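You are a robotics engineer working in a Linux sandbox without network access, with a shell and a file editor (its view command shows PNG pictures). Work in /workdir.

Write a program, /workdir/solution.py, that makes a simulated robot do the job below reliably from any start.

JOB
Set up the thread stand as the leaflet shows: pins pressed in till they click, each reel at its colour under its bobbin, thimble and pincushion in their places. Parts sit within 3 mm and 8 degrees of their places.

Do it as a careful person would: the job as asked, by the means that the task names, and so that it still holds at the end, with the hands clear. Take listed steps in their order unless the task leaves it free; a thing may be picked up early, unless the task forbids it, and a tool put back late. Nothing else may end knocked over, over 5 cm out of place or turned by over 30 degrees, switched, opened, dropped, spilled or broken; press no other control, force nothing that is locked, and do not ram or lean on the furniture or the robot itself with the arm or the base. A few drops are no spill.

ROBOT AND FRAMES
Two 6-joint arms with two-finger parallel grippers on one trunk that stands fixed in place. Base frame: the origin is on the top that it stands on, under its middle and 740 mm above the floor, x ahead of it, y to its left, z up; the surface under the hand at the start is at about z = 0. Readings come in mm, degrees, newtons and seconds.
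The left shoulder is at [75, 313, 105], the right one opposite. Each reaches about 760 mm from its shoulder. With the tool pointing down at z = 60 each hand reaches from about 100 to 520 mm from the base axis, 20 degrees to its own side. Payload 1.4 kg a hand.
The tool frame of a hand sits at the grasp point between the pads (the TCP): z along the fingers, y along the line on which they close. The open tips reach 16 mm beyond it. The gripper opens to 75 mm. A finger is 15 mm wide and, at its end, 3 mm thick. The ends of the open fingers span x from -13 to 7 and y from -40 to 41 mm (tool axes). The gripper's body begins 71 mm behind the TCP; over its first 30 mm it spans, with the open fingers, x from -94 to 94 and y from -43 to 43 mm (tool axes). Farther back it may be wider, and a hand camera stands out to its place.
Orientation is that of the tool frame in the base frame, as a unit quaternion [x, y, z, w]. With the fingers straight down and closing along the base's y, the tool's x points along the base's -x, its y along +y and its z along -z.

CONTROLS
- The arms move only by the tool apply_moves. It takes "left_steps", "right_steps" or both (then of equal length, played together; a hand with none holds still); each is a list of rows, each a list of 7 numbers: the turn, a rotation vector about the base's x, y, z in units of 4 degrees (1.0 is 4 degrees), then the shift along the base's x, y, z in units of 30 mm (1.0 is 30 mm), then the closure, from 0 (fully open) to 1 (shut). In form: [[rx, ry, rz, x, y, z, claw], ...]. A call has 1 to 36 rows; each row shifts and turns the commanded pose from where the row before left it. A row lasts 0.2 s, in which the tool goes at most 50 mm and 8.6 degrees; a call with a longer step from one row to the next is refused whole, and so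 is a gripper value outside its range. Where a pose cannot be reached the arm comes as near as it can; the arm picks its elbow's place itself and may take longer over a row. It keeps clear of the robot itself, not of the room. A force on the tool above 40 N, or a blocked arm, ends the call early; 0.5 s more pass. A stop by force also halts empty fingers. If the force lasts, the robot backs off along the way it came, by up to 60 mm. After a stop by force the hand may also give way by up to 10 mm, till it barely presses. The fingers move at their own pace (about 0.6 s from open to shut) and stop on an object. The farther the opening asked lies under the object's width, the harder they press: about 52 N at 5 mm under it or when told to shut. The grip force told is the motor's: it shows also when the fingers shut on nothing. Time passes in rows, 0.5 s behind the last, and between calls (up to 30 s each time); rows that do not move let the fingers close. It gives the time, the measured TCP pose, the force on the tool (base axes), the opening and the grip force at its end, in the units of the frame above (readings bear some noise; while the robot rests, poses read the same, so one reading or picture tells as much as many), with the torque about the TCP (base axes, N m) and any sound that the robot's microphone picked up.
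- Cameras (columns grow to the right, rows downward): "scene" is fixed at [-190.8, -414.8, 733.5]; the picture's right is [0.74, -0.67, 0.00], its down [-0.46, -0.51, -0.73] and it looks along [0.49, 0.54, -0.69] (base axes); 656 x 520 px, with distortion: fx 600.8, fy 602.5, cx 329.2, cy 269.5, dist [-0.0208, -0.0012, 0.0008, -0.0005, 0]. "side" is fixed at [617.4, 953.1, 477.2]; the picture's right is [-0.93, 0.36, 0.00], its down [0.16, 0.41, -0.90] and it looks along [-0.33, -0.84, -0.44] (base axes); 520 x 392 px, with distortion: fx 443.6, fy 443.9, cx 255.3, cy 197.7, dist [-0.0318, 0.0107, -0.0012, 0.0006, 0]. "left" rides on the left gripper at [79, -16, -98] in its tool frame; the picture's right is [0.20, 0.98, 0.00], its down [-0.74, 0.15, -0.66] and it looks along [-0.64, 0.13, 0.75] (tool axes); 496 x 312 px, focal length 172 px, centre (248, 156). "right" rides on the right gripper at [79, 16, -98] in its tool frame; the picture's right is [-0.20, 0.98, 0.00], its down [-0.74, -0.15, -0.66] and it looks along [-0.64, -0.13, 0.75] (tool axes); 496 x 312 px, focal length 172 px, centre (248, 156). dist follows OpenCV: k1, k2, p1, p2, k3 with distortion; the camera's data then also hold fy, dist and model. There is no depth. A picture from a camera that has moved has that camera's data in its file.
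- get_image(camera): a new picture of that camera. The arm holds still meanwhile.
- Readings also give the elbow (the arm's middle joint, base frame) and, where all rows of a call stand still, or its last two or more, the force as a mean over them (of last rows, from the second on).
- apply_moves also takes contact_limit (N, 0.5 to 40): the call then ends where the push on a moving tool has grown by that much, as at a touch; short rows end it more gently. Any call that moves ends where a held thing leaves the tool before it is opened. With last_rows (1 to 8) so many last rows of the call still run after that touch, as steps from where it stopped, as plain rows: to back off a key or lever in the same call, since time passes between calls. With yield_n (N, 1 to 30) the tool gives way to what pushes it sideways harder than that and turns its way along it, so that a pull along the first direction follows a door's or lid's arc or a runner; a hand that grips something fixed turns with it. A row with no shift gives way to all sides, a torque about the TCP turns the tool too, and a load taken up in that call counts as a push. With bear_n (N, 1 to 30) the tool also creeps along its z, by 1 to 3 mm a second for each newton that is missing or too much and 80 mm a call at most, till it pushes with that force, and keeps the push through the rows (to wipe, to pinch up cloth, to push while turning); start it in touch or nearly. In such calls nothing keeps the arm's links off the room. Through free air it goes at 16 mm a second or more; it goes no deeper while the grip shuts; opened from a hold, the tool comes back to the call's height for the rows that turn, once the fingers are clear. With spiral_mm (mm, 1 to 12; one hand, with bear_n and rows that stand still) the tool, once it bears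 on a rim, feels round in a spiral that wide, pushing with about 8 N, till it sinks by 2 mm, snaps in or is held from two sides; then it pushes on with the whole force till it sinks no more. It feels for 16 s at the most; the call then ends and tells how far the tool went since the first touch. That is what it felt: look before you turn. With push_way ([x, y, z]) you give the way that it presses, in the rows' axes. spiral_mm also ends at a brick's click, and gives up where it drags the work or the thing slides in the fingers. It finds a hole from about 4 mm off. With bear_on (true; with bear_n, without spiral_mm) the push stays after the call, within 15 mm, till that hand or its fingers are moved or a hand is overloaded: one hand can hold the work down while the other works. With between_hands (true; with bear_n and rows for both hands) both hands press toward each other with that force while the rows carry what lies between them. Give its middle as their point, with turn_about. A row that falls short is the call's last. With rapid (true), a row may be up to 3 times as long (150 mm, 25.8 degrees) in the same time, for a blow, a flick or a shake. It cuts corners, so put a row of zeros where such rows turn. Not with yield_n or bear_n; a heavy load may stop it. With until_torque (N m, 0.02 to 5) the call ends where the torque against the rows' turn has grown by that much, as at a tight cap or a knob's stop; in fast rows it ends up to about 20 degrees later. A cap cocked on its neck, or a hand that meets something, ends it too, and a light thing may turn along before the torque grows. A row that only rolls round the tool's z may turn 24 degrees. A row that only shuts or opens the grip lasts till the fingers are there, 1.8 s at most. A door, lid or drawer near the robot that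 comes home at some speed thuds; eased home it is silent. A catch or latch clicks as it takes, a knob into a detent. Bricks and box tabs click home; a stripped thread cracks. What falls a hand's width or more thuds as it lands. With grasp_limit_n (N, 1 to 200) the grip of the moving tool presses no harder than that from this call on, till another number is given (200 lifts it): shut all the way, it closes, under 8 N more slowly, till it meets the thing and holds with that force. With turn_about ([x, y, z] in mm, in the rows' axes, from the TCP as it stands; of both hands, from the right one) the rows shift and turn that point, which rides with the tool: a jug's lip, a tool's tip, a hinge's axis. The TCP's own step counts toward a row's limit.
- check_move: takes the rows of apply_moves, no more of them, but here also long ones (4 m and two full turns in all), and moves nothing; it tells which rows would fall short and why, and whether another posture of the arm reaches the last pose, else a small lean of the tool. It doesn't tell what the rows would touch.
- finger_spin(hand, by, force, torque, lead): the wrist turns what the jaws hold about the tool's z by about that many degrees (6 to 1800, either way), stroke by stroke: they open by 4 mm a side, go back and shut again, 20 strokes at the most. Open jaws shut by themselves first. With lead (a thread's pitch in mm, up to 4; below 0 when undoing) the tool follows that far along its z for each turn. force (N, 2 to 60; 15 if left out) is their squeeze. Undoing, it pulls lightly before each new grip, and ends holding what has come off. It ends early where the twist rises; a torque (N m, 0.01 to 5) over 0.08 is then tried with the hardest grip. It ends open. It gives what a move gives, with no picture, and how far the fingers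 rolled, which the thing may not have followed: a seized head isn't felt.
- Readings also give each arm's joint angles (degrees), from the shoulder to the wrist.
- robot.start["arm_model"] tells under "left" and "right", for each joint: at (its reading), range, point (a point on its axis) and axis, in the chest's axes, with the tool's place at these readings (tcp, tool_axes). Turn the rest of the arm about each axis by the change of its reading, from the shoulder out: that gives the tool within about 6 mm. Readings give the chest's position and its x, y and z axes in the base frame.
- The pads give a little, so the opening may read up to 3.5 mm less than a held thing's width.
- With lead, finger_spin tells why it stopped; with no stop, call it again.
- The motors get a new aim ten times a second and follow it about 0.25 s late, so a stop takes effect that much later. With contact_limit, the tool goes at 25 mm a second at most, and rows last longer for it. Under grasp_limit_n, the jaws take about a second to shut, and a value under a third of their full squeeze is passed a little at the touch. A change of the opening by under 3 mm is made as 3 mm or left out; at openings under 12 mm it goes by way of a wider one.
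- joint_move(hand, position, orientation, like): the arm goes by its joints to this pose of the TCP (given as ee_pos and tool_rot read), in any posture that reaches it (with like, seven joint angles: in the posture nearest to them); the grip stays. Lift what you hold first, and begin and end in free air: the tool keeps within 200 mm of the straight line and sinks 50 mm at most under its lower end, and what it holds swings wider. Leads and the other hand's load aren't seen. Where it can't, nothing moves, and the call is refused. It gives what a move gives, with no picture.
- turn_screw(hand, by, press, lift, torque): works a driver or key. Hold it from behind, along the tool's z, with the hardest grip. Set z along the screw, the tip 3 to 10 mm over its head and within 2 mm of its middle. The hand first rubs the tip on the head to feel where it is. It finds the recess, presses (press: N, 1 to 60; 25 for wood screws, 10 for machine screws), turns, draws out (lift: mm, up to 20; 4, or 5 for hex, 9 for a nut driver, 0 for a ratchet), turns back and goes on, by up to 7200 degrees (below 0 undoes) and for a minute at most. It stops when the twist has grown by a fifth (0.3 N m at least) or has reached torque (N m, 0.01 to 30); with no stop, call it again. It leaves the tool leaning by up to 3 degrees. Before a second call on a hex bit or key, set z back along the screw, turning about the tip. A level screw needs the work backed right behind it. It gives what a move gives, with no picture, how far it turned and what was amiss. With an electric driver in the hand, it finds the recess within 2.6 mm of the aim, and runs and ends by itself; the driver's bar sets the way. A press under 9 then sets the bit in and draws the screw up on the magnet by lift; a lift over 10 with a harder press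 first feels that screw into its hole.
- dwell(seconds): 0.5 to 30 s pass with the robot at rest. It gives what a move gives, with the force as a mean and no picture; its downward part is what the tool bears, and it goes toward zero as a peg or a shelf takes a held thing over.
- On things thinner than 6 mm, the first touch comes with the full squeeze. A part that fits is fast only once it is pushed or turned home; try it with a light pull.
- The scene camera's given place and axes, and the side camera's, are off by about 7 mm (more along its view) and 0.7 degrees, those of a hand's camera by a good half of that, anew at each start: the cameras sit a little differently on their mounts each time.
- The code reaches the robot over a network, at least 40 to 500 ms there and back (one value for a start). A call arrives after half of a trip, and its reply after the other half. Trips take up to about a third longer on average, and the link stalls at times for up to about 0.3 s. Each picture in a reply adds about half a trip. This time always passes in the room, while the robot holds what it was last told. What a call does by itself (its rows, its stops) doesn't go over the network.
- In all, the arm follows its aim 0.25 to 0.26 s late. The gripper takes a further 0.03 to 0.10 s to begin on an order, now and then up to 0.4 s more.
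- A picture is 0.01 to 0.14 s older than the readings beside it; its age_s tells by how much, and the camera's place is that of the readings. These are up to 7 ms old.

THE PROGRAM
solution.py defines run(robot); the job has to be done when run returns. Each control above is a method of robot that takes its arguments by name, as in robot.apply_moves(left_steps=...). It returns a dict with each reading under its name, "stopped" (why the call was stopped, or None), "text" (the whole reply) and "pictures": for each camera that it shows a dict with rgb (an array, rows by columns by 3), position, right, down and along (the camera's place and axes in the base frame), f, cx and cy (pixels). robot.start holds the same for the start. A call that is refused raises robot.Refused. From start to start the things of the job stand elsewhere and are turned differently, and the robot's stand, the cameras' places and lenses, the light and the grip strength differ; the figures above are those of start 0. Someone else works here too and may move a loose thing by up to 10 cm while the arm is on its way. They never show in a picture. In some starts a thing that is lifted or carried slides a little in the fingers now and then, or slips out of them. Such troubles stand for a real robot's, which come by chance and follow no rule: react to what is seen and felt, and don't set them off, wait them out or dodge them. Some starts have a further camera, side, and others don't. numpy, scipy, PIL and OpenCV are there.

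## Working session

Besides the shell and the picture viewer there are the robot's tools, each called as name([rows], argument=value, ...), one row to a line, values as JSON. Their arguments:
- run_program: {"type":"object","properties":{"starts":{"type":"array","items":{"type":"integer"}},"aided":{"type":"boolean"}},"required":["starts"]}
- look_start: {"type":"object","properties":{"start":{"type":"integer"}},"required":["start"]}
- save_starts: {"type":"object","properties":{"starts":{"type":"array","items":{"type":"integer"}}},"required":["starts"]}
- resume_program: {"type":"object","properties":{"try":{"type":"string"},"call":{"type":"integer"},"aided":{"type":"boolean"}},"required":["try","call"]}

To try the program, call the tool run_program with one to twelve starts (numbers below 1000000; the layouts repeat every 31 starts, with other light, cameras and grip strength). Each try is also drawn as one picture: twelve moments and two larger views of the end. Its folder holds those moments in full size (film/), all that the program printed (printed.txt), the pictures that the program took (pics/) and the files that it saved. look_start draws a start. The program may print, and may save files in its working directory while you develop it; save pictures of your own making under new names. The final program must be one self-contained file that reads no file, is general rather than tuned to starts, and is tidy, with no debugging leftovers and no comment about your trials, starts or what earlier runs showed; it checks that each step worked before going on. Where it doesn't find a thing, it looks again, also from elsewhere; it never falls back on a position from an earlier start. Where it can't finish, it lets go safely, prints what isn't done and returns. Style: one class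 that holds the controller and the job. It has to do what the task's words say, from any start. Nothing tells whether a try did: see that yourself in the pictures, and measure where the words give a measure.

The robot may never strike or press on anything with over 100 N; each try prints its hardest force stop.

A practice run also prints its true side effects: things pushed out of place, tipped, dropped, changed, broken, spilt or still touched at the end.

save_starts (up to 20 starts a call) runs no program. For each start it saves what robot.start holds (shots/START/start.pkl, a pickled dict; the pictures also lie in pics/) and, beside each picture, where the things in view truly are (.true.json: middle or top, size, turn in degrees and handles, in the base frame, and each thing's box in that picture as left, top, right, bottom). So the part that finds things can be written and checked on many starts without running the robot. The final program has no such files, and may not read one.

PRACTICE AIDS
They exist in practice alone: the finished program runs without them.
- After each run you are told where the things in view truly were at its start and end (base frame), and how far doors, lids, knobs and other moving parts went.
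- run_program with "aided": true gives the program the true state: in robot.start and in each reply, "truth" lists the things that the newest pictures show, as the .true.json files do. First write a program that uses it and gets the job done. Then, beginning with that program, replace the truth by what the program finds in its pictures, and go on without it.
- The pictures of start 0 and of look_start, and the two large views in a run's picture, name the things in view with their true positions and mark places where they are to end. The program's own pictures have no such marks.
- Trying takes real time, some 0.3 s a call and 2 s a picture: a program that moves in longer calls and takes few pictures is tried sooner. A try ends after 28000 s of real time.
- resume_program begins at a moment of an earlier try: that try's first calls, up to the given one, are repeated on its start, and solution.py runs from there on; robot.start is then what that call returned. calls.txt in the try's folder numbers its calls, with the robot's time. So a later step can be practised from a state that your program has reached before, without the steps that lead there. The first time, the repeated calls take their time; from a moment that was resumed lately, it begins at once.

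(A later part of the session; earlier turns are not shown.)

```bash
cd /workdir && sed -n 1,300p src/3_vision.py
```

```text
    # ---------------------------------------------------------------- pictures

    def view_of(self, name, picture):
        """A picture with its camera's data, white-balanced on the table."""
        view = Record(name=name, focal=np.array([picture["f"], picture.get("fy", picture["f"])]),
                      centre=np.array([picture["cx"], picture["cy"]]) - 0.5,
                      lens=np.array(picture.get("dist", np.zeros(5))), maps={},
                      told=(picture["position"], np.stack([picture[k] for k in ("right", "down", "along")], 1)),
                      joints=self.arms[name].joints if name in SIDES else None)
        self.aim(view)
        image = picture["rgb"].astype(np.float32)
        tables = self.gains.setdefault(name, [])
        if len(tables) < 7:
            colours = sample(image, project(view, grid(span(40, 460, 12), span(-600, 600, 12), [0]))[None])[0]
            colours = colours[(colours.max(1) > 90) & (colours.min(1) > 0.6 * colours.max(1))]
            tables.append(np.median(colours, 0) if len(colours) > 30 else TABLE_COLOUR)
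        view.image = image * (TABLE_COLOUR / np.median(tables, 0)).astype(np.float32)
        view.size = np.array(image.shape[1::-1])
        self.mask_arms(view)
        return view

    def mask_arms(self, view):
        """Marks the pixels that the arms cover. The camera's own fingers are kept apart."""
        view.arms, view.fingers = np.zeros(view.image.shape[:2], np.uint8), {}
        corners = unit(grid([-1, 0, 1], [-1, 0, 1], [-1, 0, 1]))
        for hand, arm in self.arms.items():
            place, tool = self.tool_pose(hand)
            parts = [project(view, place + part[::3] @ tool.T) for part in self.hand_parts(hand, arm.gap)]
            balls = self.arm_balls(self.true_joints(hand), self.base(hand))[:-1]
            if hand == view.name:
                for side in (1, -1):
                    edge = project(view, place + finger(arm.gap, side) @ tool.T)
                    view.fingers[side] = paint(np.zeros_like(view.arms), edge, margin=1)
                parts, balls = parts[2:3], balls[:5]
            for pixels in parts:
                paint(view.arms, pixels, margin=0 if hand == view.name else 5)
            for ball in balls:
                paint(view.arms, project(view, ball[:3] + corners * ball[3]), margin=3)

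    def class_map(self, view, label):
        """One where a pixel belongs to a colour class, minus one elsewhere."""
        if not view.maps:
            view.maps["hsv"] = cv2.split(cv2.cvtColor(view.image / 255, cv2.COLOR_RGB2HSV))
        if label not in view.maps:
            hue, saturation, value = view.maps["hsv"]
            blueness = (view.image[..., 2] - view.image[..., 0]) / (255 * value + 5)
            if label in HUES:
                low, high, least = HUES[label]
                inside = ((hue - low) % 360 < high - low) & (saturation > least) & (value > 0.12)
            elif label == "brass":
                yellow = cv2.GaussianBlur(view.image @ [-0.55, 1, -0.45] / (view.image.sum(-1) + 100), (0, 0), 0.6)
                around = cv2.medianBlur(np.clip(1000 * yellow + 50, 0, 255).astype(np.uint8), 25)
                inside = (1000 * yellow + 50 > around + 11.0) & (np.abs(hue - 47) < 15)
            elif label in ("white", "steel"):
                inside = (blueness > -0.105) & (saturation < 0.3) & (value > (0.5 if label == "white" else 0.2))
            elif label == "table":
                inside = (blueness < -0.09) & (saturation < 0.36) & (value > 0.3)
            elif label in ("dull", "odd"):
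                inside = (np.maximum(self.class_map(view, "table"), self.class_map(view, "wood")) > 0) ^ (label == "odd")
            elif label == "dark":
                inside = (value < 0.42) & (blueness > -0.3)
            else:
                inside = value < 0.68 * cv2.blur(value, (15, 15))
            view.maps[label] = np.where(inside, 1, -1).astype(np.float32)
        return view.maps[label]

    def clear_of(self, view, thing, foot, axis, owners, solids):
        """One where nothing is expected between the camera and a thing, zero elsewhere."""
        hidden, middle = view.arms.copy(), foot + axis * thing.height / 2
        if view.fingers:
            place, tool = view.tool
            gap, local, eye = self.arms[view.name].gap, (middle - place) @ tool, (view.place - place) @ tool
            for side, mask in view.fingers.items():
                if max(side * local[1], side * eye[1]) > gap / 2 - 1:
                    hidden |= mask
            load = self.arms[view.name].load
            if load and load is not thing:
                for _, _, pixels in self.outline(view, load, *self.pose_of(load)):
                    paint(hidden, pixels, margin=3)
        steps = span(0.02, 1.4, 0.02)
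        line = view.place + steps[:, None] * (middle - view.place)
        apart = prism_distance(line[:, None], solids, flat=True)
        near = prism_distance(line[:, None], solids).min(0) < thing.height / 2 + thing.radius + 12
        inside = apart[np.searchsorted(steps, 0.995)] < 0
        ahead = (steps[apart.argmin(0)] < 0.99) & (solids[:, 7] > min(foot[2], middle[2]) + 2)
        for k in np.flatnonzero(near & np.where(inside, solids[:, 6] > middle[2], ahead)):
            if owners[k] is not thing:
                paint(hidden, project(view, prism_corners(solids[k])), margin=1)
        return (1 - hidden).astype(np.float32)

    @staticmethod
    def outline(view, thing, foot, axis):
        """A thing's parts from the farthest to the nearest: class, points on its rings, their pixels."""
        angles = np.arange(32) * np.pi / 16
        circle = 1.003 * np.c_[np.cos(angles), np.sin(angles)] @ across(axis)
        bare = bool(thing.hand) or thing.frame is thing.own if thing.kind == "pin" else axis[2] < 0.7
        parts = []
        for label, rings in (BARE.get(thing.kind, []) if bare else []) + SHAPES[thing.kind]:
            points = np.concatenate([foot + axis * z + circle * radius for radius, z in rings])
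            parts.append((thing.colour if label == "own" else label, points, project(view, points)))
        return parts[::1 if axis @ (view.place - foot) > thing.height / 2 else -1]

    def locate(self, view, thing, foot, axis, reach, clear):
        """Slides a thing's colour template over the picture, by up to reach pixels."""
        parts = self.outline(view, thing, foot, axis)
        pixels = np.concatenate([p for _, _, p in parts])
        if not np.isfinite(pixels).all() or np.ptp(pixels, axis=0).max() > 250:
            return Record(foot=foot, quality=0.0, visible=0.0, expected=0.0)
        corner = np.floor(pixels.min(0)) - 4
        size = (np.ceil(pixels.max(0)) + 5 - corner).astype(int)
        canvas = np.zeros(size[::-1] * 3, np.uint8)
        for k, (_, _, outline) in enumerate(parts):
            paint(canvas, (outline - corner) * 3 + 1, k + 1)
        body = (canvas > 0).astype(np.uint8)
        ring = cv2.dilate(body, np.ones((21, 21), np.uint8)) - cv2.dilate(body, np.ones((7, 7), np.uint8))
        labels = list(dict.fromkeys(label for label, _, _ in parts if label))
        regions = [(label, 0.7 / len(labels), np.isin(canvas, [k + 1 for k, p in enumerate(parts) if p[0] == label]))
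                   for label in labels] + [({"pincushion": "red", "thimble": "odd"}.get(thing.kind, labels[0]), -0.3, ring)]
        reach = int(np.ceil(reach))
        shift = np.c_[np.eye(2), reach - corner]

        def crop(image):
            return cv2.warpAffine(image, shift, tuple(map(int, size + 2 * reach)), flags=cv2.INTER_NEAREST)

        glare = thing.kind == "bobbin" and not (thing.done or thing.hand) and axis @ unit(view.place - foot) > 0.95
        clear, score, visible = crop(clear), 0, 0
        for label, weight, region in regions:
            template = cv2.resize(region.astype(np.float32), tuple(map(int, size)), interpolation=cv2.INTER_AREA)
            template /= max(template.sum(), 1e-3)
            votes = np.maximum(*(crop(self.class_map(view, name)) for name in (label, "white" if glare else label)))
            score = score + weight * cv2.matchTemplate(votes * clear, template, cv2.TM_CCORR)
            visible = visible + abs(weight) * cv2.matchTemplate(clear, template, cv2.TM_CCORR)
        offsets = grid(*[np.arange(-reach, reach + 1)] * 2)[:, ::-1]
        quality = ((score + 0.03) / (visible + 0.06)).ravel()
        best = np.argmax((1.2 * score / (visible + 0.2)).ravel() - 0.05 * (length(offsets) / reach) ** 2)
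        middle = foot + axis * thing.height / 2
        depth = (middle - view.place) @ view.axes[:, 2]
        moved = view.place + ray(view, project(view, middle) + offsets[best]) * depth - middle
        return Record(foot=foot + moved, quality=quality[best], visible=min(visible.ravel()[best], 1.0),
                      expected=visible[reach, reach])

    def contour(self, view, thing, foot, axis, clear):
        """Points on a thing's visible edges, with the edges' normals in the picture."""
        points, normals, covers = [], [], []
        for _, rings, pixels in self.outline(view, thing, foot, axis)[::-1]:
            if not np.isfinite(pixels).all():
                continue
            hull = cv2.convexHull(pixels.astype(np.float32), returnPoints=False)[:, 0]
            loop = np.r_[hull, hull[0]]
            sides = np.diff(pixels[loop], axis=0)
            arc = np.r_[0, np.cumsum(length(sides))]
            at = np.linspace(0, arc[-1], int(np.clip(arc[-1] / 2.5, 12, 48)), endpoint=False)
            side = np.clip(np.searchsorted(arc, at, "right") - 1, 0, len(sides) - 1)
            share = (at - arc[side]) / np.maximum(length(sides[side]), 1e-6)
            edge = rings[loop[side]] + share[:, None] * (rings[loop[side + 1]] - rings[loop[side]])
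            outward, where = unit(sides[:, ::-1] * [1, -1]), project(view, edge)
            keep = np.ones(len(at), bool)
            for normal, level in covers:
                keep &= (where @ normal.T - level).max(1) > 1.0
            probes = where[:, None] + outward[side][:, None] * np.array([-1.0, 0, 1.5])[:, None]
            keep &= sample(clear, probes).min(1) > 0.5
            points.append(edge[keep])
            normals.append(outward[side][keep])
            covers.append((outward, (outward * pixels[hull]).sum(1)))
        return (np.concatenate(points), np.concatenate(normals)) if points else (np.zeros((0, 3)), np.zeros((0, 2)))

    @staticmethod
    def trace(view, pixels, normals, reach):
        """The strongest change of colour near each pixel, along its normal: its offset and its strength."""
        steps = np.arange(-reach - 1, reach + 1.01, 0.5)
        profile = sample(view.image, pixels[:, None] + normals[:, None] * steps[:, None])
        change = length(profile[:, 2:] - profile[:, :-2])
        peaks = (change[:, 1:-1] >= change[:, :-2]) & (change[:, 1:-1] >= change[:, 2:])
        best = np.argmax(peaks * np.sqrt(change[:, 1:-1]) * np.exp(-0.5 * (steps[2:-2] / reach) ** 2), 1)
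        rows = np.arange(len(pixels))
        before, peak, after = (change[rows, best + k] for k in range(3))
        offset = steps[2 + best] + np.clip(0.25 * (after - before) / np.maximum(2 * peak - before - after, 1e-3),
                                           -0.25, 0.25)
        return offset, np.clip((peak - 4) / 14, 0, 1) * peaks[rows, best]

    def fit(self, view, thing, foot, axis, clear, slack, pivot):
        """Fits a thing's edges. Each row of slack is a likely shift and turn about the pivot."""
        def posed(amounts):
            twist = amounts @ slack
            return pivot + twist[:3] + spin(twist[3:]) @ (foot - pivot), spin(twist[3:]) @ axis

        amounts = np.zeros(len(slack))
        for reach in (2.5, 1.5, 1.5):
            points, normals = self.contour(view, thing, *posed(amounts), clear)
            if len(points) < 7:
                return None
            pixels = project(view, points)
            offset, strength = self.trace(view, pixels, normals, reach)
            nudged = points + 0.01 * (slack[:, None, :3] + np.cross(slack[:, None, 3:], points - pivot))
            slope = ((project(view, nudged) - pixels) * normals).sum(-1).T / 0.01
            step, noise = np.zeros(len(slack)), 0.3 * np.sqrt(max(len(points) / 14, 1))
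            for width in (reach, 0.8, 0.5, 0.5):
                weight = strength / (1 + ((offset - slope @ step) / width) ** 2) / noise ** 2
                scatter = np.linalg.inv(slope.T * weight @ slope + np.eye(len(slack)))
                step = scatter @ (slope.T * weight @ offset - amounts)
            amounts = amounts + step
        foot, axis = posed(amounts)
        lever = slack[:, :3] + np.cross(slack[:, 3:], foot + axis * thing.height / 2 - pivot)
        return Record(foot=foot, axis=axis, scatter=lever.T @ scatter @ lever, amounts=amounts,
                      support=np.mean(strength * (np.abs(offset - slope @ step) < 0.7)))

    def measure(self, view, thing, foot, axis, reach, room):
        """Looks for a thing near an expected pose; gives how well it matched and the fit, if any."""
        clear = self.clear_of(view, thing, foot, axis, *room)
        match = self.locate(view, thing, foot, axis, reach, clear)
        if match.visible < 0.36 or match.quality < 0.45:
            return match, None
        middle = match.foot + axis * thing.height / 2
        sight = middle - view.place
        slack = np.zeros((5, 6))
        slack[:2, :3], slack[2, :3] = across(unit(sight)) * length(sight) * 4 / view.focal[0], 0.06 * sight
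        slack[3:, 3:] = across(axis) * DEG if standing(axis) else [8 * DEG * UP, DEG * np.cross(axis, UP)]
        fit = self.fit(view, thing, match.foot, axis, clear, slack, middle)
        sound = fit and fit.support > (0.8 if thing.kind == "mast" else 0.35) and abs(fit.amounts[2]) < 4
        if sound:
            fit.worth = match.quality * match.visible
        return match, fit if sound else None

    def sighting_of(self, view, thing, fit):
        play = 2.5 if thing.done and thing.kind != "pin" else 1.5 * (thing.kind == "mast")
        sighting = self.sighting(view, thing.frame, thing.foot + thing.axis * thing.height / 2,
                                 fit.foot + fit.axis * thing.height / 2, fit.scatter + np.eye(3) * play ** 2,
                                 0.45 if thing.own else 0.25)
        sighting.thing, sighting.axis, sighting.worth = thing, fit.axis, fit.worth
        return sighting

    def reconcile(self, view, sightings, prior):
        """Corrects the filter from a prior. Where sightings disagree, the arm may be farther off than usual."""
        outcomes = []
        for unusual in (False, True)[:1 + (view.name in SIDES)]:
            self.state, self.spread = prior[0].copy(), prior[1].copy()
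            if unusual:
                self.unsettle(view.name, 0.5, 4)
            kept = self.correct(view, sightings)
            outcomes.append((sum(sighting.worth for sighting in kept) - 0.5 * unusual, kept, self.state, self.spread))
            if len(kept) == len(sightings):
                break
        _, kept, self.state, self.spread = max(outcomes, key=lambda outcome: outcome[0])
        self.aim(view)
        return kept

    def see(self, view, sought=None):
        """Corrects the filter by the known things in a picture and looks for those that are missing."""
        prior, sightings, tried, absent, kept = (self.state.copy(), self.spread.copy()), [], {}, {}, []
        self.aim(view)
        for _ in range(3):
            room, count = self.solids(), len(sightings)
            for k, thing in enumerate(self.things):
                if not thing.frame.known or thing.hand or any(s.thing is thing for s in sightings):
                    continue
                local, slope = self.predict(view, thing.frame, thing.foot + thing.axis * thing.height / 2)
                pixel = project(view, self.middle_of(thing))
                scale = view.focal[0] / max(local[2], 1)
                if not (np.abs(pixel - view.size / 2) < view.size / 2).all() or scale * thing.radius < 1.6:
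                    continue
                lateral = np.c_[np.eye(2), -local[:2] / local[2]] @ slope
                doubt = 3 * np.sqrt(np.linalg.eigvalsh(lateral @ self.spread @ lateral.T)[-1]) + 2
                limit = {"hole": 14, "pin": 22, "mast": 12 * (view.name in SIDES and local[2] < 400)}.get(thing.kind, 120)
                if doubt > min(limit, 0.6 * tried.get(k, np.inf)):
                    continue
                tried[k] = doubt
                match, fit = self.measure(view, thing, *self.pose_of(thing), min(doubt * scale + 1, 70), room)
                absent[k] = match.expected > 0.36 if thing is sought else match.expected > 0.7 and match.quality < 0.3
                if fit:
                    sightings.append(self.sighting_of(view, thing, fit))
            if len(sightings) == count:
                break
            kept = self.reconcile(view, sightings, prior)
            if 0 < sum(s.frame is self.stand for s in kept) < 3 and self.spread_of(self.stand, prior[1]) > 12:
                kept = self.reconcile(view, [s for s in kept if s.frame is not self.stand], prior)
        view.seen = [sighting.thing for sighting in kept]
        for sighting, thing in zip(kept, view.seen):
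            if not standing(thing.axis) and view.name in SIDES:
                thing.axis = inclined(sighting.axis, thing.axis[2]) @ self.frame_pose(thing.frame)[1]
                thing.foot = sighting.point - thing.axis * thing.height / 2
        for k in tried:
            thing = self.things[k]
            if thing in view.seen:
                thing.sightings, thing.misses = thing.sightings + (view.name in SIDES), 0
                if thing.sightings and not thing.fallen:
                    self.widen(self.middle_of(thing), 200)
            elif absent[k] or any(s.thing is thing for s in sightings):
                thing.misses += 1
        self.discover(view)
        view.maps.clear()

    @staticmethod
    def label_of(thing):
        return thing.colour or {"pincushion": "red", "thimble": "steel", "pin": "brass"}[thing.kind]

    def discover(self, view):
        """Looks all over a picture for things that stand on the table, but whose place is unknown or in doubt."""
        wanted = [t for t in self.parts if t.frame is t.own and not (t.hand or t.fallen or t in view.seen)
                  and (t.misses or not t.frame.known or view.name in SIDES and not t.sightings)]
        if not wanted or not self.leaflet.known:
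```

```bash
cd /workdir && sed -n 301,540p src/3_vision.py
```

```text
            return
        room, taken = self.solids(wanted), view.arms.copy()
        for solid in room[1]:
            paint(taken, project(view, prism_corners(solid)), margin=2)
        for mask in view.fingers.values():
            taken |= mask
        view.ground = self.class_map(view, "table") * (1 - taken)
        for thing in wanted:
            patches = (self.class_map(view, self.label_of(thing)) > 0).astype(np.uint8)
            _, _, stats, centres = cv2.connectedComponentsWithStats(patches)
            fits = [self.identify(view, thing, centre, stat[4], room) for stat, centre in zip(stats[1:], centres[1:])
                    if stat[4] > 5 and not taken[int(centre[1]), int(centre[0])]]
            best = max(filter(None, fits), key=lambda fit: fit.score, default=None)
            if best:
                self.leave_loose(thing, best.rest, UP, 40)
                self.correct(view, [self.sighting_of(view, thing, best)])
                thing.sightings = 0
                view.seen.append(thing)
                for _, _, pixels in self.outline(view, thing, *self.pose_of(thing)):
                    paint(taken, pixels, margin=2)

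    def identify(self, view, thing, pixel, area, room):
        """The fit of a thing that stands on the table to a patch of its colour, or None."""
        def foot_of(candidate, middle):
            return at_height(view, middle, candidate.height / 2) * [1, 1, 0]

        foot = foot_of(thing, pixel)
        scale = view.focal[0] / max((foot - view.place) @ view.axes[:, 2], 1)
        size = scale ** 2 * thing.radius * np.hypot(2 * thing.height, np.pi * thing.radius)
        around = sample(view.ground, project(view, foot + turn(2, YAWS)[:, :, 0] * (thing.radius + 22))[None])
        if not (foot[0] > -130 and min(length(foot - shoulder(hand)) for hand in SIDES) < 700
                and scale * thing.radius > 2 and 0.08 < area / size < 1.8
                and (around > 0).sum() > 5 + 2 * (around < 0).sum()):
            return None
        match, fit = self.measure(view, thing, foot, UP, scale * max(thing.radius, thing.height / 3) + 2, room)
        if not (fit and match.quality > 0.6 and match.visible > 0.7 and fit.support > 0.5 and abs(fit.amounts[2]) < 2.5):
            return None
        for rival in self.parts:
            if rival is not thing and self.label_of(rival) == self.label_of(thing) != "brass":
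                if self.locate(view, rival, foot_of(rival, pixel), UP, scale * rival.height / 2,
                               1 - view.arms.astype(np.float32)).quality > match.quality:
                    return None
        fit.score, fit.axis = match.quality + fit.support, UP
        fit.rest = foot_of(thing, project(view, fit.foot + UP * thing.height / 2))
        return fit

    def unexplained(self, view, thing):
        """One where a thing's colour shows and no other thing should, minus one where it does not show, else zero."""
        known = view.arms.copy()
        for mask in view.fingers.values():
            known |= mask
        for owner, solid in zip(*self.solids(self.parts)):
            if owner is None or owner is self.leaflet:
                paint(known, project(view, prism_corners(solid)), margin=2)
        flanges = np.zeros_like(known)
        for other in self.parts + self.dots:
            if other is not thing and other.frame.known and not other.hand:
                for label, _, pixels in self.outline(view, other, *self.pose_of(other)):
                    paint(known, pixels, margin=2)
                    paint(flanges, pixels, int(label == "white" and thing.kind == "bobbin"))
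        shown = self.class_map(view, self.label_of(thing))
        return cv2.dilate(np.where(known, np.maximum(shown, 0) * flanges, shown), np.ones((3, 3)))

    def track_down(self, thing, views):
        """Looks for a fallen thing, however it lies, where several views agree on its colour and shape."""
        def votes(points):
            sharpness = [view.focal[0] * thing.radius / length(points - view.place) for view in views]
            return np.array([sample(image, project(view, points)) * np.clip(pixels / 2 - 0.3, 0, 1)
                             for view, image, pixels in zip(views, maps, sharpness)])

        room, maps = self.solids([thing]), [self.unexplained(view, thing) for view in views]
        patches = [self.random.permutation(np.argwhere(image > 0))[:3000 // len(views), ::-1] for image in maps]
        points = np.concatenate([at_height(view, pixels, span(2, 110, 2)[:, None])
                                 for view, pixels in zip(views, patches) if len(pixels)] or [np.zeros((1, 1, 3))], 1)
        cast = votes(points)
        scores = np.maximum(cast, 0.6 * cast).sum(0)
        points, scores = points[scores > 1.5], scores[scores > 1.5]
        scores[prism_distance(points[:, None], room[1]).min(1) < 0] = 0
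        for _ in range(6):
            if not scores.any():
                break
            near = (length(points - points[scores.argmax()]) < 2 * thing.radius) & (scores > 0.75 * scores.max())
            middle = points[near].mean(0)
            scores[length(points - middle) < 2 * thing.radius + 10] = 0
            rises = span(-0.99, 0.99, 0.06) if thing.kind == "pin" else [-0.8, -0.4, 0, 0.4, 0.8]
            axes = np.array([inclined(way, rise) for way in turn(2, YAWS)[:, :, 0] for rise in rises] + [UP])
            if thing.kind == "pin":
                line = middle + axes[:, None] * span(-80, 80, 4)[:, None]
                sums = cv2.blur(votes(line).sum(0), (19, 1))[:, 10:-10]
                best, shift = np.unravel_index(sums.argmax(), sums.shape)
                middle, axes = line[best, shift + 10], [axes[best], -axes[best]]
            else:
                axes = axes[::-3]
            shown = votes(middle + np.outer([-0.3, -0.15, 0, 0.15, 0.3], axes[0])[None] * thing.height).mean((1, 2))
            order = np.argsort(-shown / length(middle - np.array([view.place for view in views])))
            witnesses = [views[k] for k in order[:4] if shown[k] > 0]
            pose = max((self.agreed(thing, middle, axis, witnesses, room) for axis in axes), key=lambda p: p.score)
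            pose = self.agreed(thing, pose.middle, pose.axis, witnesses, room)
            self.note("track", thing.name, middle, len(witnesses), pose.score, pose.middle, pose.axis)
            if pose.score > 2.3:
                self.leave_loose(thing, *self.settled(thing, pose.middle, pose.axis), 3)
                return True
        return False

    def agreed(self, thing, middle, axis, views, room):
        """The pose near a given one that a thing's edges have in several views, and how well they match it."""
        trust, pull, planes, found = np.eye(3) / 400, middle / 400, 0.1 * (np.eye(3) - np.outer(axis, axis)), []
        for view in views:
            reach = 7 * view.focal[0] / length(middle - view.place)
            match, fit = self.measure(view, thing, middle - axis * thing.height / 2, axis, reach, room)
            if fit:
                seen = fit.foot + fit.axis * thing.height / 2
                sight = unit(seen - view.place)
                weight, normal = np.linalg.inv(fit.scatter + np.eye(3) + 9 * np.outer(sight, sight)), np.cross(sight, fit.axis)
                trust, pull, planes = trust + weight, pull + weight @ seen, planes + np.outer(normal, normal)
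                found.append((match.quality + fit.support, seen, sight))
        middle, best = np.linalg.solve(trust, pull), np.linalg.eigh(planes)[1][:, 0]
        return Record(middle=middle, axis=best * np.sign(best @ axis),
                      score=sum(worth for worth, seen, sight in found if length(np.cross(sight, seen - middle)) < 5))

    def settled(self, thing, middle, axis):
        """The foot and axis of a thing. One that nearly stands or lies flat on something is taken to do so."""
        axis = -axis if thing.kind in ALIKE and axis[2] < 0 else axis
        if standing(axis):
            axis = UP
        elif abs(axis[2]) < 0.15:
            axis = inclined(axis, PIN_SLOPE * (thing.kind == "pin"))
        foot, solids = middle - axis * thing.height / 2, self.solids(self.pins + [thing])[1]
        gaps = np.r_[0, solids[prism_distance(middle, solids, flat=True) < 2, 7]] - self.floor_under(thing, foot, axis)
        gap = gaps[np.abs(gaps).argmin()]
        return foot + (abs(gap) < 5) * gap * UP, axis

    def search(self, views, pattern, low, high, yaws):
        """The pose (x, y, yaw) at which a pattern of (class, weight, points) matches the views best."""
        cell, origin = 3.0, np.array(low) - 330.0
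        xs, ys = (np.arange(a, b + 350, 5 * cell) + 2 * cell for a, b in zip(origin, high))
        shape = 5 * len(xs), 5 * len(ys)
        layers = [(np.zeros(shape, np.float32), np.array(points, float)[:, :2]) for _, _, points in pattern]
        for view in views:
            for (layer, _), (label, weight, points) in zip(layers, pattern):
                votes = self.class_map(view, label) * view.clear
                if label not in ("wood", "dark", "table"):
                    votes = cv2.dilate(np.maximum(votes, 0), np.ones((3, 3)))
                pixels = project(view, grid(xs, ys, [points[0][2]])).reshape(len(xs), len(ys), 2)
                layer += sample(votes, cv2.resize(pixels.astype(np.float32), shape[::-1])) * weight / len(points)
            view.maps.clear()

        def scores(places, yaw, blurred):
            total = 0
            for layer, (_, points) in zip(blurred, layers):
                index = np.round((places[:, None] + points @ turn(2, yaw)[:2, :2].T - origin) / cell).astype(int)
                total = total + layer[index[..., 0], index[..., 1]].sum(1)
            return total

        def best_of(places, angles, blurred):
            table = np.array([scores(places, yaw, blurred) for yaw in angles])
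            return sorted(((row.max(), *places[row.argmax()], yaw) for row, yaw in zip(table, angles)), reverse=True)

        rough = best_of(grid(span(low[0], high[0], 12), span(low[1], high[1], 12)), yaws,
                        [cv2.blur(layer, (5, 5)) for layer, _ in layers])
        sharp = [cv2.blur(layer, (2, 2)) for layer, _ in layers]
        _, *pose = max(best_of(grid(x + span(-12, 12, 2), y + span(-12, 12, 2)), yaw + span(-4, 4, 1) * DEG,
                                   sharp)[0] for _, x, y, yaw in rough[:10])
        return np.array(pose)

    def find_furniture(self, views, frames):
        """Finds the leaflet, the stand or the pins' holder by their colours and shapes."""
        def patch(label, weight, aside, heights):
            return [(label, weight / len(heights),
                     grid([b * np.sin(LEAFLET_LEAN)], -span(*aside, 25), [round(b * np.cos(LEAFLET_LEAN))]))
                    for b in heights]

        def border(half_x, half_y, z):
            return np.r_[grid(span(-half_x, half_x, 25), [-half_y, half_y], [z]),
                         grid([-half_x, half_x], span(-half_y, half_y, 25), [z])]

        for frame in frames:
            owners, solids = self.solids()
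            for view in views:
                self.aim(view)
                hidden = view.arms.copy()
                for mask in view.fingers.values():
                    hidden |= mask
                for owner, solid in zip(owners, solids):
                    if owner is None or owner is self.stand and frame is not owner:
                        paint(hidden, project(view, prism_corners(solid)), margin=3)
                view.clear = 1 - hidden
            if frame is self.stand:
                pattern = [("wood", 1, border(129, 67, 4)), ("wood", 1, border(129, 67, 24)),
                           ("wood", 1, border(129, 30, 48) + [0, 37, 0]), ("wood", -0.7, border(165, 105, 24))]
                pattern += [(c, 0.25, [dot // 1]) for c, dot in zip(COLOURS, DOTS)]
                pose = self.search(views, pattern, (100, -420), (560, 420), np.arange(0, 360, 5) * DEG)
                self.set_frame(frame, pose, [20, 20, 4 * DEG])
            elif frame is self.holder:
                pins = [pin.foot for pin in self.pins if pin.frame is frame and not pin.hand]
                pattern = [("dark", 1, border(70, 40, 20)), ("dark", 1, border(70, 40, 4)),
                           ("dark", -1, border(100, 70, 20))]
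                pattern += [("brass", len(pins) / 9, np.array(pins) * [1, 1, 0] + UP * z) for z in (24, 48, 72) if pins]
                pose = self.search(views, pattern, (60, -650), (680, 450), np.arange(0, 360, 5) * DEG)
                spread = 4 if any(view.name in SIDES for view in views) else 20
                self.set_frame(frame, pose, [spread, spread, 2.5 * DEG])
            else:
                pattern = (patch("wood", 2, (62, 188), (34, 64, 95)) + patch("wood", 1, (-65, 15), (34, 64))
                           + patch("wood", 0.4, (-175, -135), (190,)) + patch("wood", -1, (-90, 200), (10, 125))
                           + patch("table", -1, (-195, 195), (10, 125, 285)))
                pose = self.search(views, pattern, (280, -480), (780, 480), np.arange(-80, 81, 4) * DEG)
                self.set_frame(frame, pose, [10, 10, 3 * DEG])
            self.widen(self.frame_pose(frame)[0], 200)

    def calibrate_camera(self, view):
        """Finds where a hand's camera sits on its mount from the tips of the open fingers."""
        arm, grey = self.arms[view.name], view.image.mean(-1)
        place, tool = view.tool
        sightings = []
        for side in (-1, 1):
            nominal = tip = np.array([7, side * (arm.gap / 2 + 1.45), 16.0])
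            for half in (16, 7, 7):
                z, y = np.mgrid[half:-half - 0.01:-0.25, -half:half + 0.01:0.25]
                patch = sample(grey, project(view, place + (tip + np.stack([0 * y, y, z], -1)) @ tool.T))
                ground, black = np.percentile(patch, [70, 2])
                cover = np.clip((ground - patch) / max(ground - black, 1), 0, 1)
                _, blobs = cv2.connectedComponents((cover > 0.5).astype(np.uint8))
                own = blobs == 1 + np.argmax(np.bincount(blobs[-1], minlength=2)[1:])
                own = cv2.dilate(own.astype(np.uint8), np.ones((9, 9), np.uint8))
                width = np.clip((cover - 0.15) / 0.7, 0, 1) * own
                row = np.argmax(width.sum(1) > 4.8)
                if row == 0 or ground < 100:
                    return
                end = np.interp(4.8, width.sum(1)[row - 1:row + 1], z[row - 1:row + 1, 0])
                tip = tip + [0, np.average(y, weights=width * (z > end - 3)), end]
            if np.std(patch[own == 0]) > 14:
                return
            seen = place + tool @ tip
            sightings.append(self.sighting(view, None, nominal, seen, np.outer(*[seen - view.place] * 2), 0.4))
        arm.tips_seen += len(self.correct(view, sightings)) == 2
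```

```bash
cd /workdir && cat src/4_motion.py src/dev.py
```

```text
    # ---------------------------------------------------------------- moves

    def commands_for(self, hand, path, push):
        """The motors' commands that lead through true postures, allowing for the joints' errors, droop and play.

        A push (N) for each posture leads the motors on so far that the tool presses straight down with it.
        """
        arm, path = self.arms[hand], np.asarray(path)
        places, axes, _ = chain(path)
        levers = np.cross(axes, places[:, 6:] - places[:, :6])[..., 2] / 1000
        motors = self.motor_joints(hand, path) - np.reshape(push, (-1, 1)) * levers / STIFFNESS
        commands, reached, way = [arm.command], arm.joints.copy(), np.zeros(6)
        for target in motors:
            moving = np.abs(target - reached) > 0.07 * DEG
            way, reached = np.where(moving, np.sign(target - reached), way), np.where(moving, target, reached)
            lead = np.where(moving, PLAY * way, np.clip(commands[-1] - target - arm.bias, -PLAY, PLAY))
            commands.append(np.clip(target + arm.bias + lead, LIMITS[0] + 0.5 * DEG, LIMITS[1] - 0.5 * DEG))
        turns, shifts = steps_between(commands)
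        counts = np.maximum(length(turns) / (7.5 * DEG), length(shifts) / 44).astype(int) + 2
        return np.concatenate([np.linspace(a, b, n)[1:] for a, b, n in zip(commands, commands[1:], counts)]), way

    def rows_for(self, hand, commands):
        arm = self.arms[hand]
        turns, shifts = steps_between([arm.command, *commands])
        return np.c_[turns / (4 * DEG), shifts / 30, np.full(len(shifts), 1 - arm.opening / FULL_GAP)].tolist()

    def drive(self, hand, path, touching=False, push=0.0):
        """Leads an arm through true postures, one a row."""
        arm = self.arms[hand]
        commands, way = self.commands_for(hand, path, push)
        for batch in np.split(commands, range(36, len(commands), 36)):
            self.take_readings(self.robot.apply_moves(**{f"{hand}_steps": self.rows_for(hand, batch)}))
            row = self.barred_row(hand, batch, self.reply["text"])
            if self.reply["stopped"]:
                arm.command, arm.in_step = arm.joints, False
            else:
                arm.command = batch[-1] if row is None else self.reached([arm.command, *batch][row:row + 2])
                arm.in_step &= row is None
            if not np.any(push):
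                require(row is None, f"the {hand} arm fell short")
                require(not self.bumped, f"the {hand} arm has met something")
            require(not arm.load or self.has(hand, arm.load), "it left the fingers")
        if not touching:
            arm.bias = arm.bias + 0.5 * np.abs(way) * np.clip(arm.command - arm.joints - PLAY * way - arm.bias,
                                                              -1.5 * DEG, 1.5 * DEG)

    def barred_row(self, hand, commands, answer):
        """The row that the robot does not let an arm reach, if any. Its posture is avoided for a while."""
        found = re.search(r"(?:fall short|as the arm can): rows? (\d+)", answer)
        if not found:
            return None
        row = min(int(found[1]), len(commands)) - 1
        self.arms[hand].barred = np.r_[self.arms[hand].barred[-30:], [commands[row]]]
        return row

    def reached(self, ends):
        """The command at which the last call's row between two commands has fallen short."""
        found = re.search(r"short by ([\d.]+) mm", self.reply["text"])
        left = float(found[1]) / max(length(steps_between(ends)[1][0]), 1) if found else 1
        return ends[1] + min(left, 1) * (ends[0] - ends[1])

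    def has(self, hand, thing):
        return self.arms[hand].gap > 0.4 * GRIPS[thing.kind][0]

    def get_in_step(self, hand):
        """Tells the arm where it is as an absolute pose, if it is let, so that its commanded pose is known again."""
        arm = self.arms[hand]
        if not arm.in_step:
            command = np.clip(arm.joints + arm.bias, LIMITS[0] + DEG, LIMITS[1] - DEG)
            place, tool = forward(command, shoulder(hand))
            with contextlib.suppress(self.robot.Refused):
                self.take_readings(self.robot.joint_move(hand=hand, position=place.tolist(),
                                                         orientation=Rotation.from_matrix(tool).as_quat().tolist()))
                arm.command, arm.in_step = command, True

    def path_to(self, hand, goal, beyond=()):
        """A clear path to a posture, or None. The robot has to allow it, and also some postures beyond it."""
        arm, margins = self.arms[hand], [16, 9, 4]
        self.get_in_step(hand)
        for _ in range(6 * np.isfinite([goal, *beyond]).all()):
            way, path = self.route(hand, goal, margins[0]), []
            if way is None:
                del margins[0]
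                if not margins:
                    break
                continue
            for a, b in zip(way, way[1:]):
                places = forward(np.linspace(a, b, 9))[0]
                count = max(length(np.diff(places, axis=0)).sum() / 26, np.abs(b - a).sum() / (5 * DEG))
                shares = np.linspace(0, 1, int(count) + 5)[1:]
                path += list(a + (shares - 0.45 * np.sin(2 * np.pi * shares) / (2 * np.pi))[:, None] * (b - a))
            commands = self.commands_for(hand, [*path, *beyond], 0)[0]
            last = len(commands) - len(beyond)
            commands = np.r_[commands[:last][::-(last // (36 - len(beyond)) + 1)][::-1], commands[last:]]
            row = self.check(hand, commands)
            if row is None:
                arm.trail = np.r_[arm.trail[-24:], way[:-1]]
                return path
            if row >= len(commands) - 2 - len(beyond):
                break
            if row < 3:
                self.back_off(hand)
        return None

    def check(self, hand, commands):
        """The first of some commands that the robot would not let an arm reach, if any."""
        answer = self.robot.check_move(**{f"{hand}_steps": self.rows_for(hand, commands)})["text"]
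        if "short" in answer: self.note("barred", hand, len(commands), answer[answer.find("(row"):][:80])
        return self.barred_row(hand, commands, answer)

    def back_off(self, hand):
        """Turns one joint of an arm that is hemmed in toward more room, if the robot allows it."""
        arm, joints = self.arms[hand], np.r_[np.eye(6)[:4], -np.eye(6)[:4]]
        paths = self.true_joints(hand) + joints[:, None] * span(0, 12, 3)[:, None] * DEG
        room = np.array([self.clearance(hand, path, arm.gap, load=arm.load) for path in paths])
        for k in np.argsort(-room.mean(1)):
            if room[k].min() > min(room[k, 0] - 1, 9) and self.leeway(hand, paths[k, -1]) > 0:
                if self.check(hand, self.commands_for(hand, paths[k], 0)[0]) is None:
                    self.note("back off", hand, k, room[k])
                    self.drive(hand, paths[k])
                    return

    def travel(self, hand, goal):
        """Takes an arm through free air to a posture."""
        path = self.path_to(hand, goal)
        require(path, f"the {hand} arm finds no clear way")
        self.drive(hand, path)

    def glide(self, hand, place, tool, pace=5.0, touching=False):
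        """Moves the TCP along a straight line, by pace a row."""
        start, axes = self.tool_pose(hand)
        twist = spin_of(tool @ axes.T)
        shares = np.linspace(0, 1, int(max(length(place - start) / pace, length(twist) / (2 * DEG))) + 2)[1:, None]
        path = self.posture(hand, start + shares * (place - start), spin(shares * twist) @ axes)
        require(np.isfinite(path).all(), "it is out of reach")
        self.drive(hand, path, touching)

    def trim(self, hand, point, place, tool, tolerance):
        """Brings a point of the tool to where a pose would put it, by moving as few joints as will do."""
        goal = place + tool @ point
        for attempt in range(7):
            joints = self.true_joints(hand)
            places, axes, now = chain(joints, self.base(hand))
            here = places[6] + now @ point
            weights = np.array([1, 1, 0.5, 25, 25, 6])
            miss = np.r_[goal - here, spin_of(tool @ now.T)] * weights
            if length(miss) < tolerance or attempt == 6 or miss[2] < 0 and self.reply[f"{hand}_ft_force"][2] > 3.5:
                break
            slope = np.r_[np.cross(axes, here - places[:6]).T, axes.T] * weights[:, None]
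            options = []
            for used in itertools.product((0, 1), repeat=6):
                step = np.linalg.lstsq(np.r_[slope * used, 8 * np.eye(6)], np.r_[miss, np.zeros(6)], rcond=None)[0]
                step[np.abs(step) < 0.08 * DEG] = 0
                jerk = ((slope * JERK * (step != 0)) ** 2).sum()
                options.append((length(miss - slope @ step) ** 2 + 0.5 * jerk, step))
            step = min(options, key=lambda option: option[0])[1]
            if not step.any():
                break
            self.drive(hand, [joints + step] * 2)

    def set_gap(self, hand, gap, squeeze=200):
        arm = self.arms[hand]
        arm.opening = float(np.clip(gap, 0, FULL_GAP))
        rows = [[0] * 6 + [1 - arm.opening / FULL_GAP]] * 3
        self.take_readings(self.robot.apply_moves(**{f"{hand}_steps": rows}, grasp_limit_n=squeeze))

    def look(self, name, sought=None):
        """Takes a picture and learns from it."""
        view = self.view_of(name, self.robot.get_image(camera=name)["pictures"][name])
        arm = self.arms.get(name)
        if arm and arm.tips_seen < 3 and arm.gap > 60 and not arm.load:
            self.calibrate_camera(view)
            self.mask_arms(view)
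        if arm and arm.load:
            self.see_load(view, arm.load)
        self.see(view, sought)
        return view



import pickle, time, traceback, os
np.set_printoptions(precision=2, suppress=True, linewidth=200)
class Spy:
    def __init__(s, robot): s.r, s.n, s.start, s.Refused, s.truth, s.log = robot, 0, robot.start, robot.Refused, None, []
    def __getattr__(s, name):
        def call(**k):
            s.n += 1
            t = time.time(); r = getattr(s.r, name)(**k); r['real'] = time.time() - t
            if name == 'get_image' and r.get('truth'): s.truth = r['truth']
            s.log.append((s.n, name, k, {a: b for a, b in r.items() if a != 'pictures'}))
            return r
        return call
class Dev(ThreadStandJob):
    def __init__(s, robot):
        s.out = open('notes.txt', 'w'); s.snaps = open('snaps.pkl', 'wb'); s.t0 = time.time()
        super().__init__(Spy(robot))
    def note(s, *w):
        f = lambda a: '%.2f' % a if isinstance(a, float) else '(' + ' '.join(map(f, a)) + ')' if isinstance(a, tuple) else str(a)
        print('#%d' % s.robot.n, *map(f, w), file=s.out, flush=True)
    def dump(s): return {k: v for k, v in s.__dict__.items() if k not in ('robot', 'out', 'snaps', 'reply')}
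    def view_of(s, name, picture):
        pickle.dump((s.robot.n, name, {k: v for k, v in picture.items() if k != 'rgb'}, s.dump(), s.robot.truth), s.snaps)
        return super().view_of(name, picture)
    def restore(s, path, call):
        with open(path, 'rb') as f:
            while True:
                n, _, _, d, _ = pickle.load(f)
                if n == call: break
        s.__dict__.update(d); s.robot.n = n; s.t0 = time.time()
    def go(s):
        try: s.main()
        except Exception: print(traceback.format_exc()[-900:])
        s.note('real', time.time() - s.t0, 'cpu', time.process_time(), 'MB', __import__('resource').getrusage(0).ru_maxrss // 1000)
        pickle.dump((s.robot.log, s.dump()), open('log.pkl', 'wb')); s.snaps.close()
    def main(s): s.work()
def run(robot): Dev(robot).go()
```

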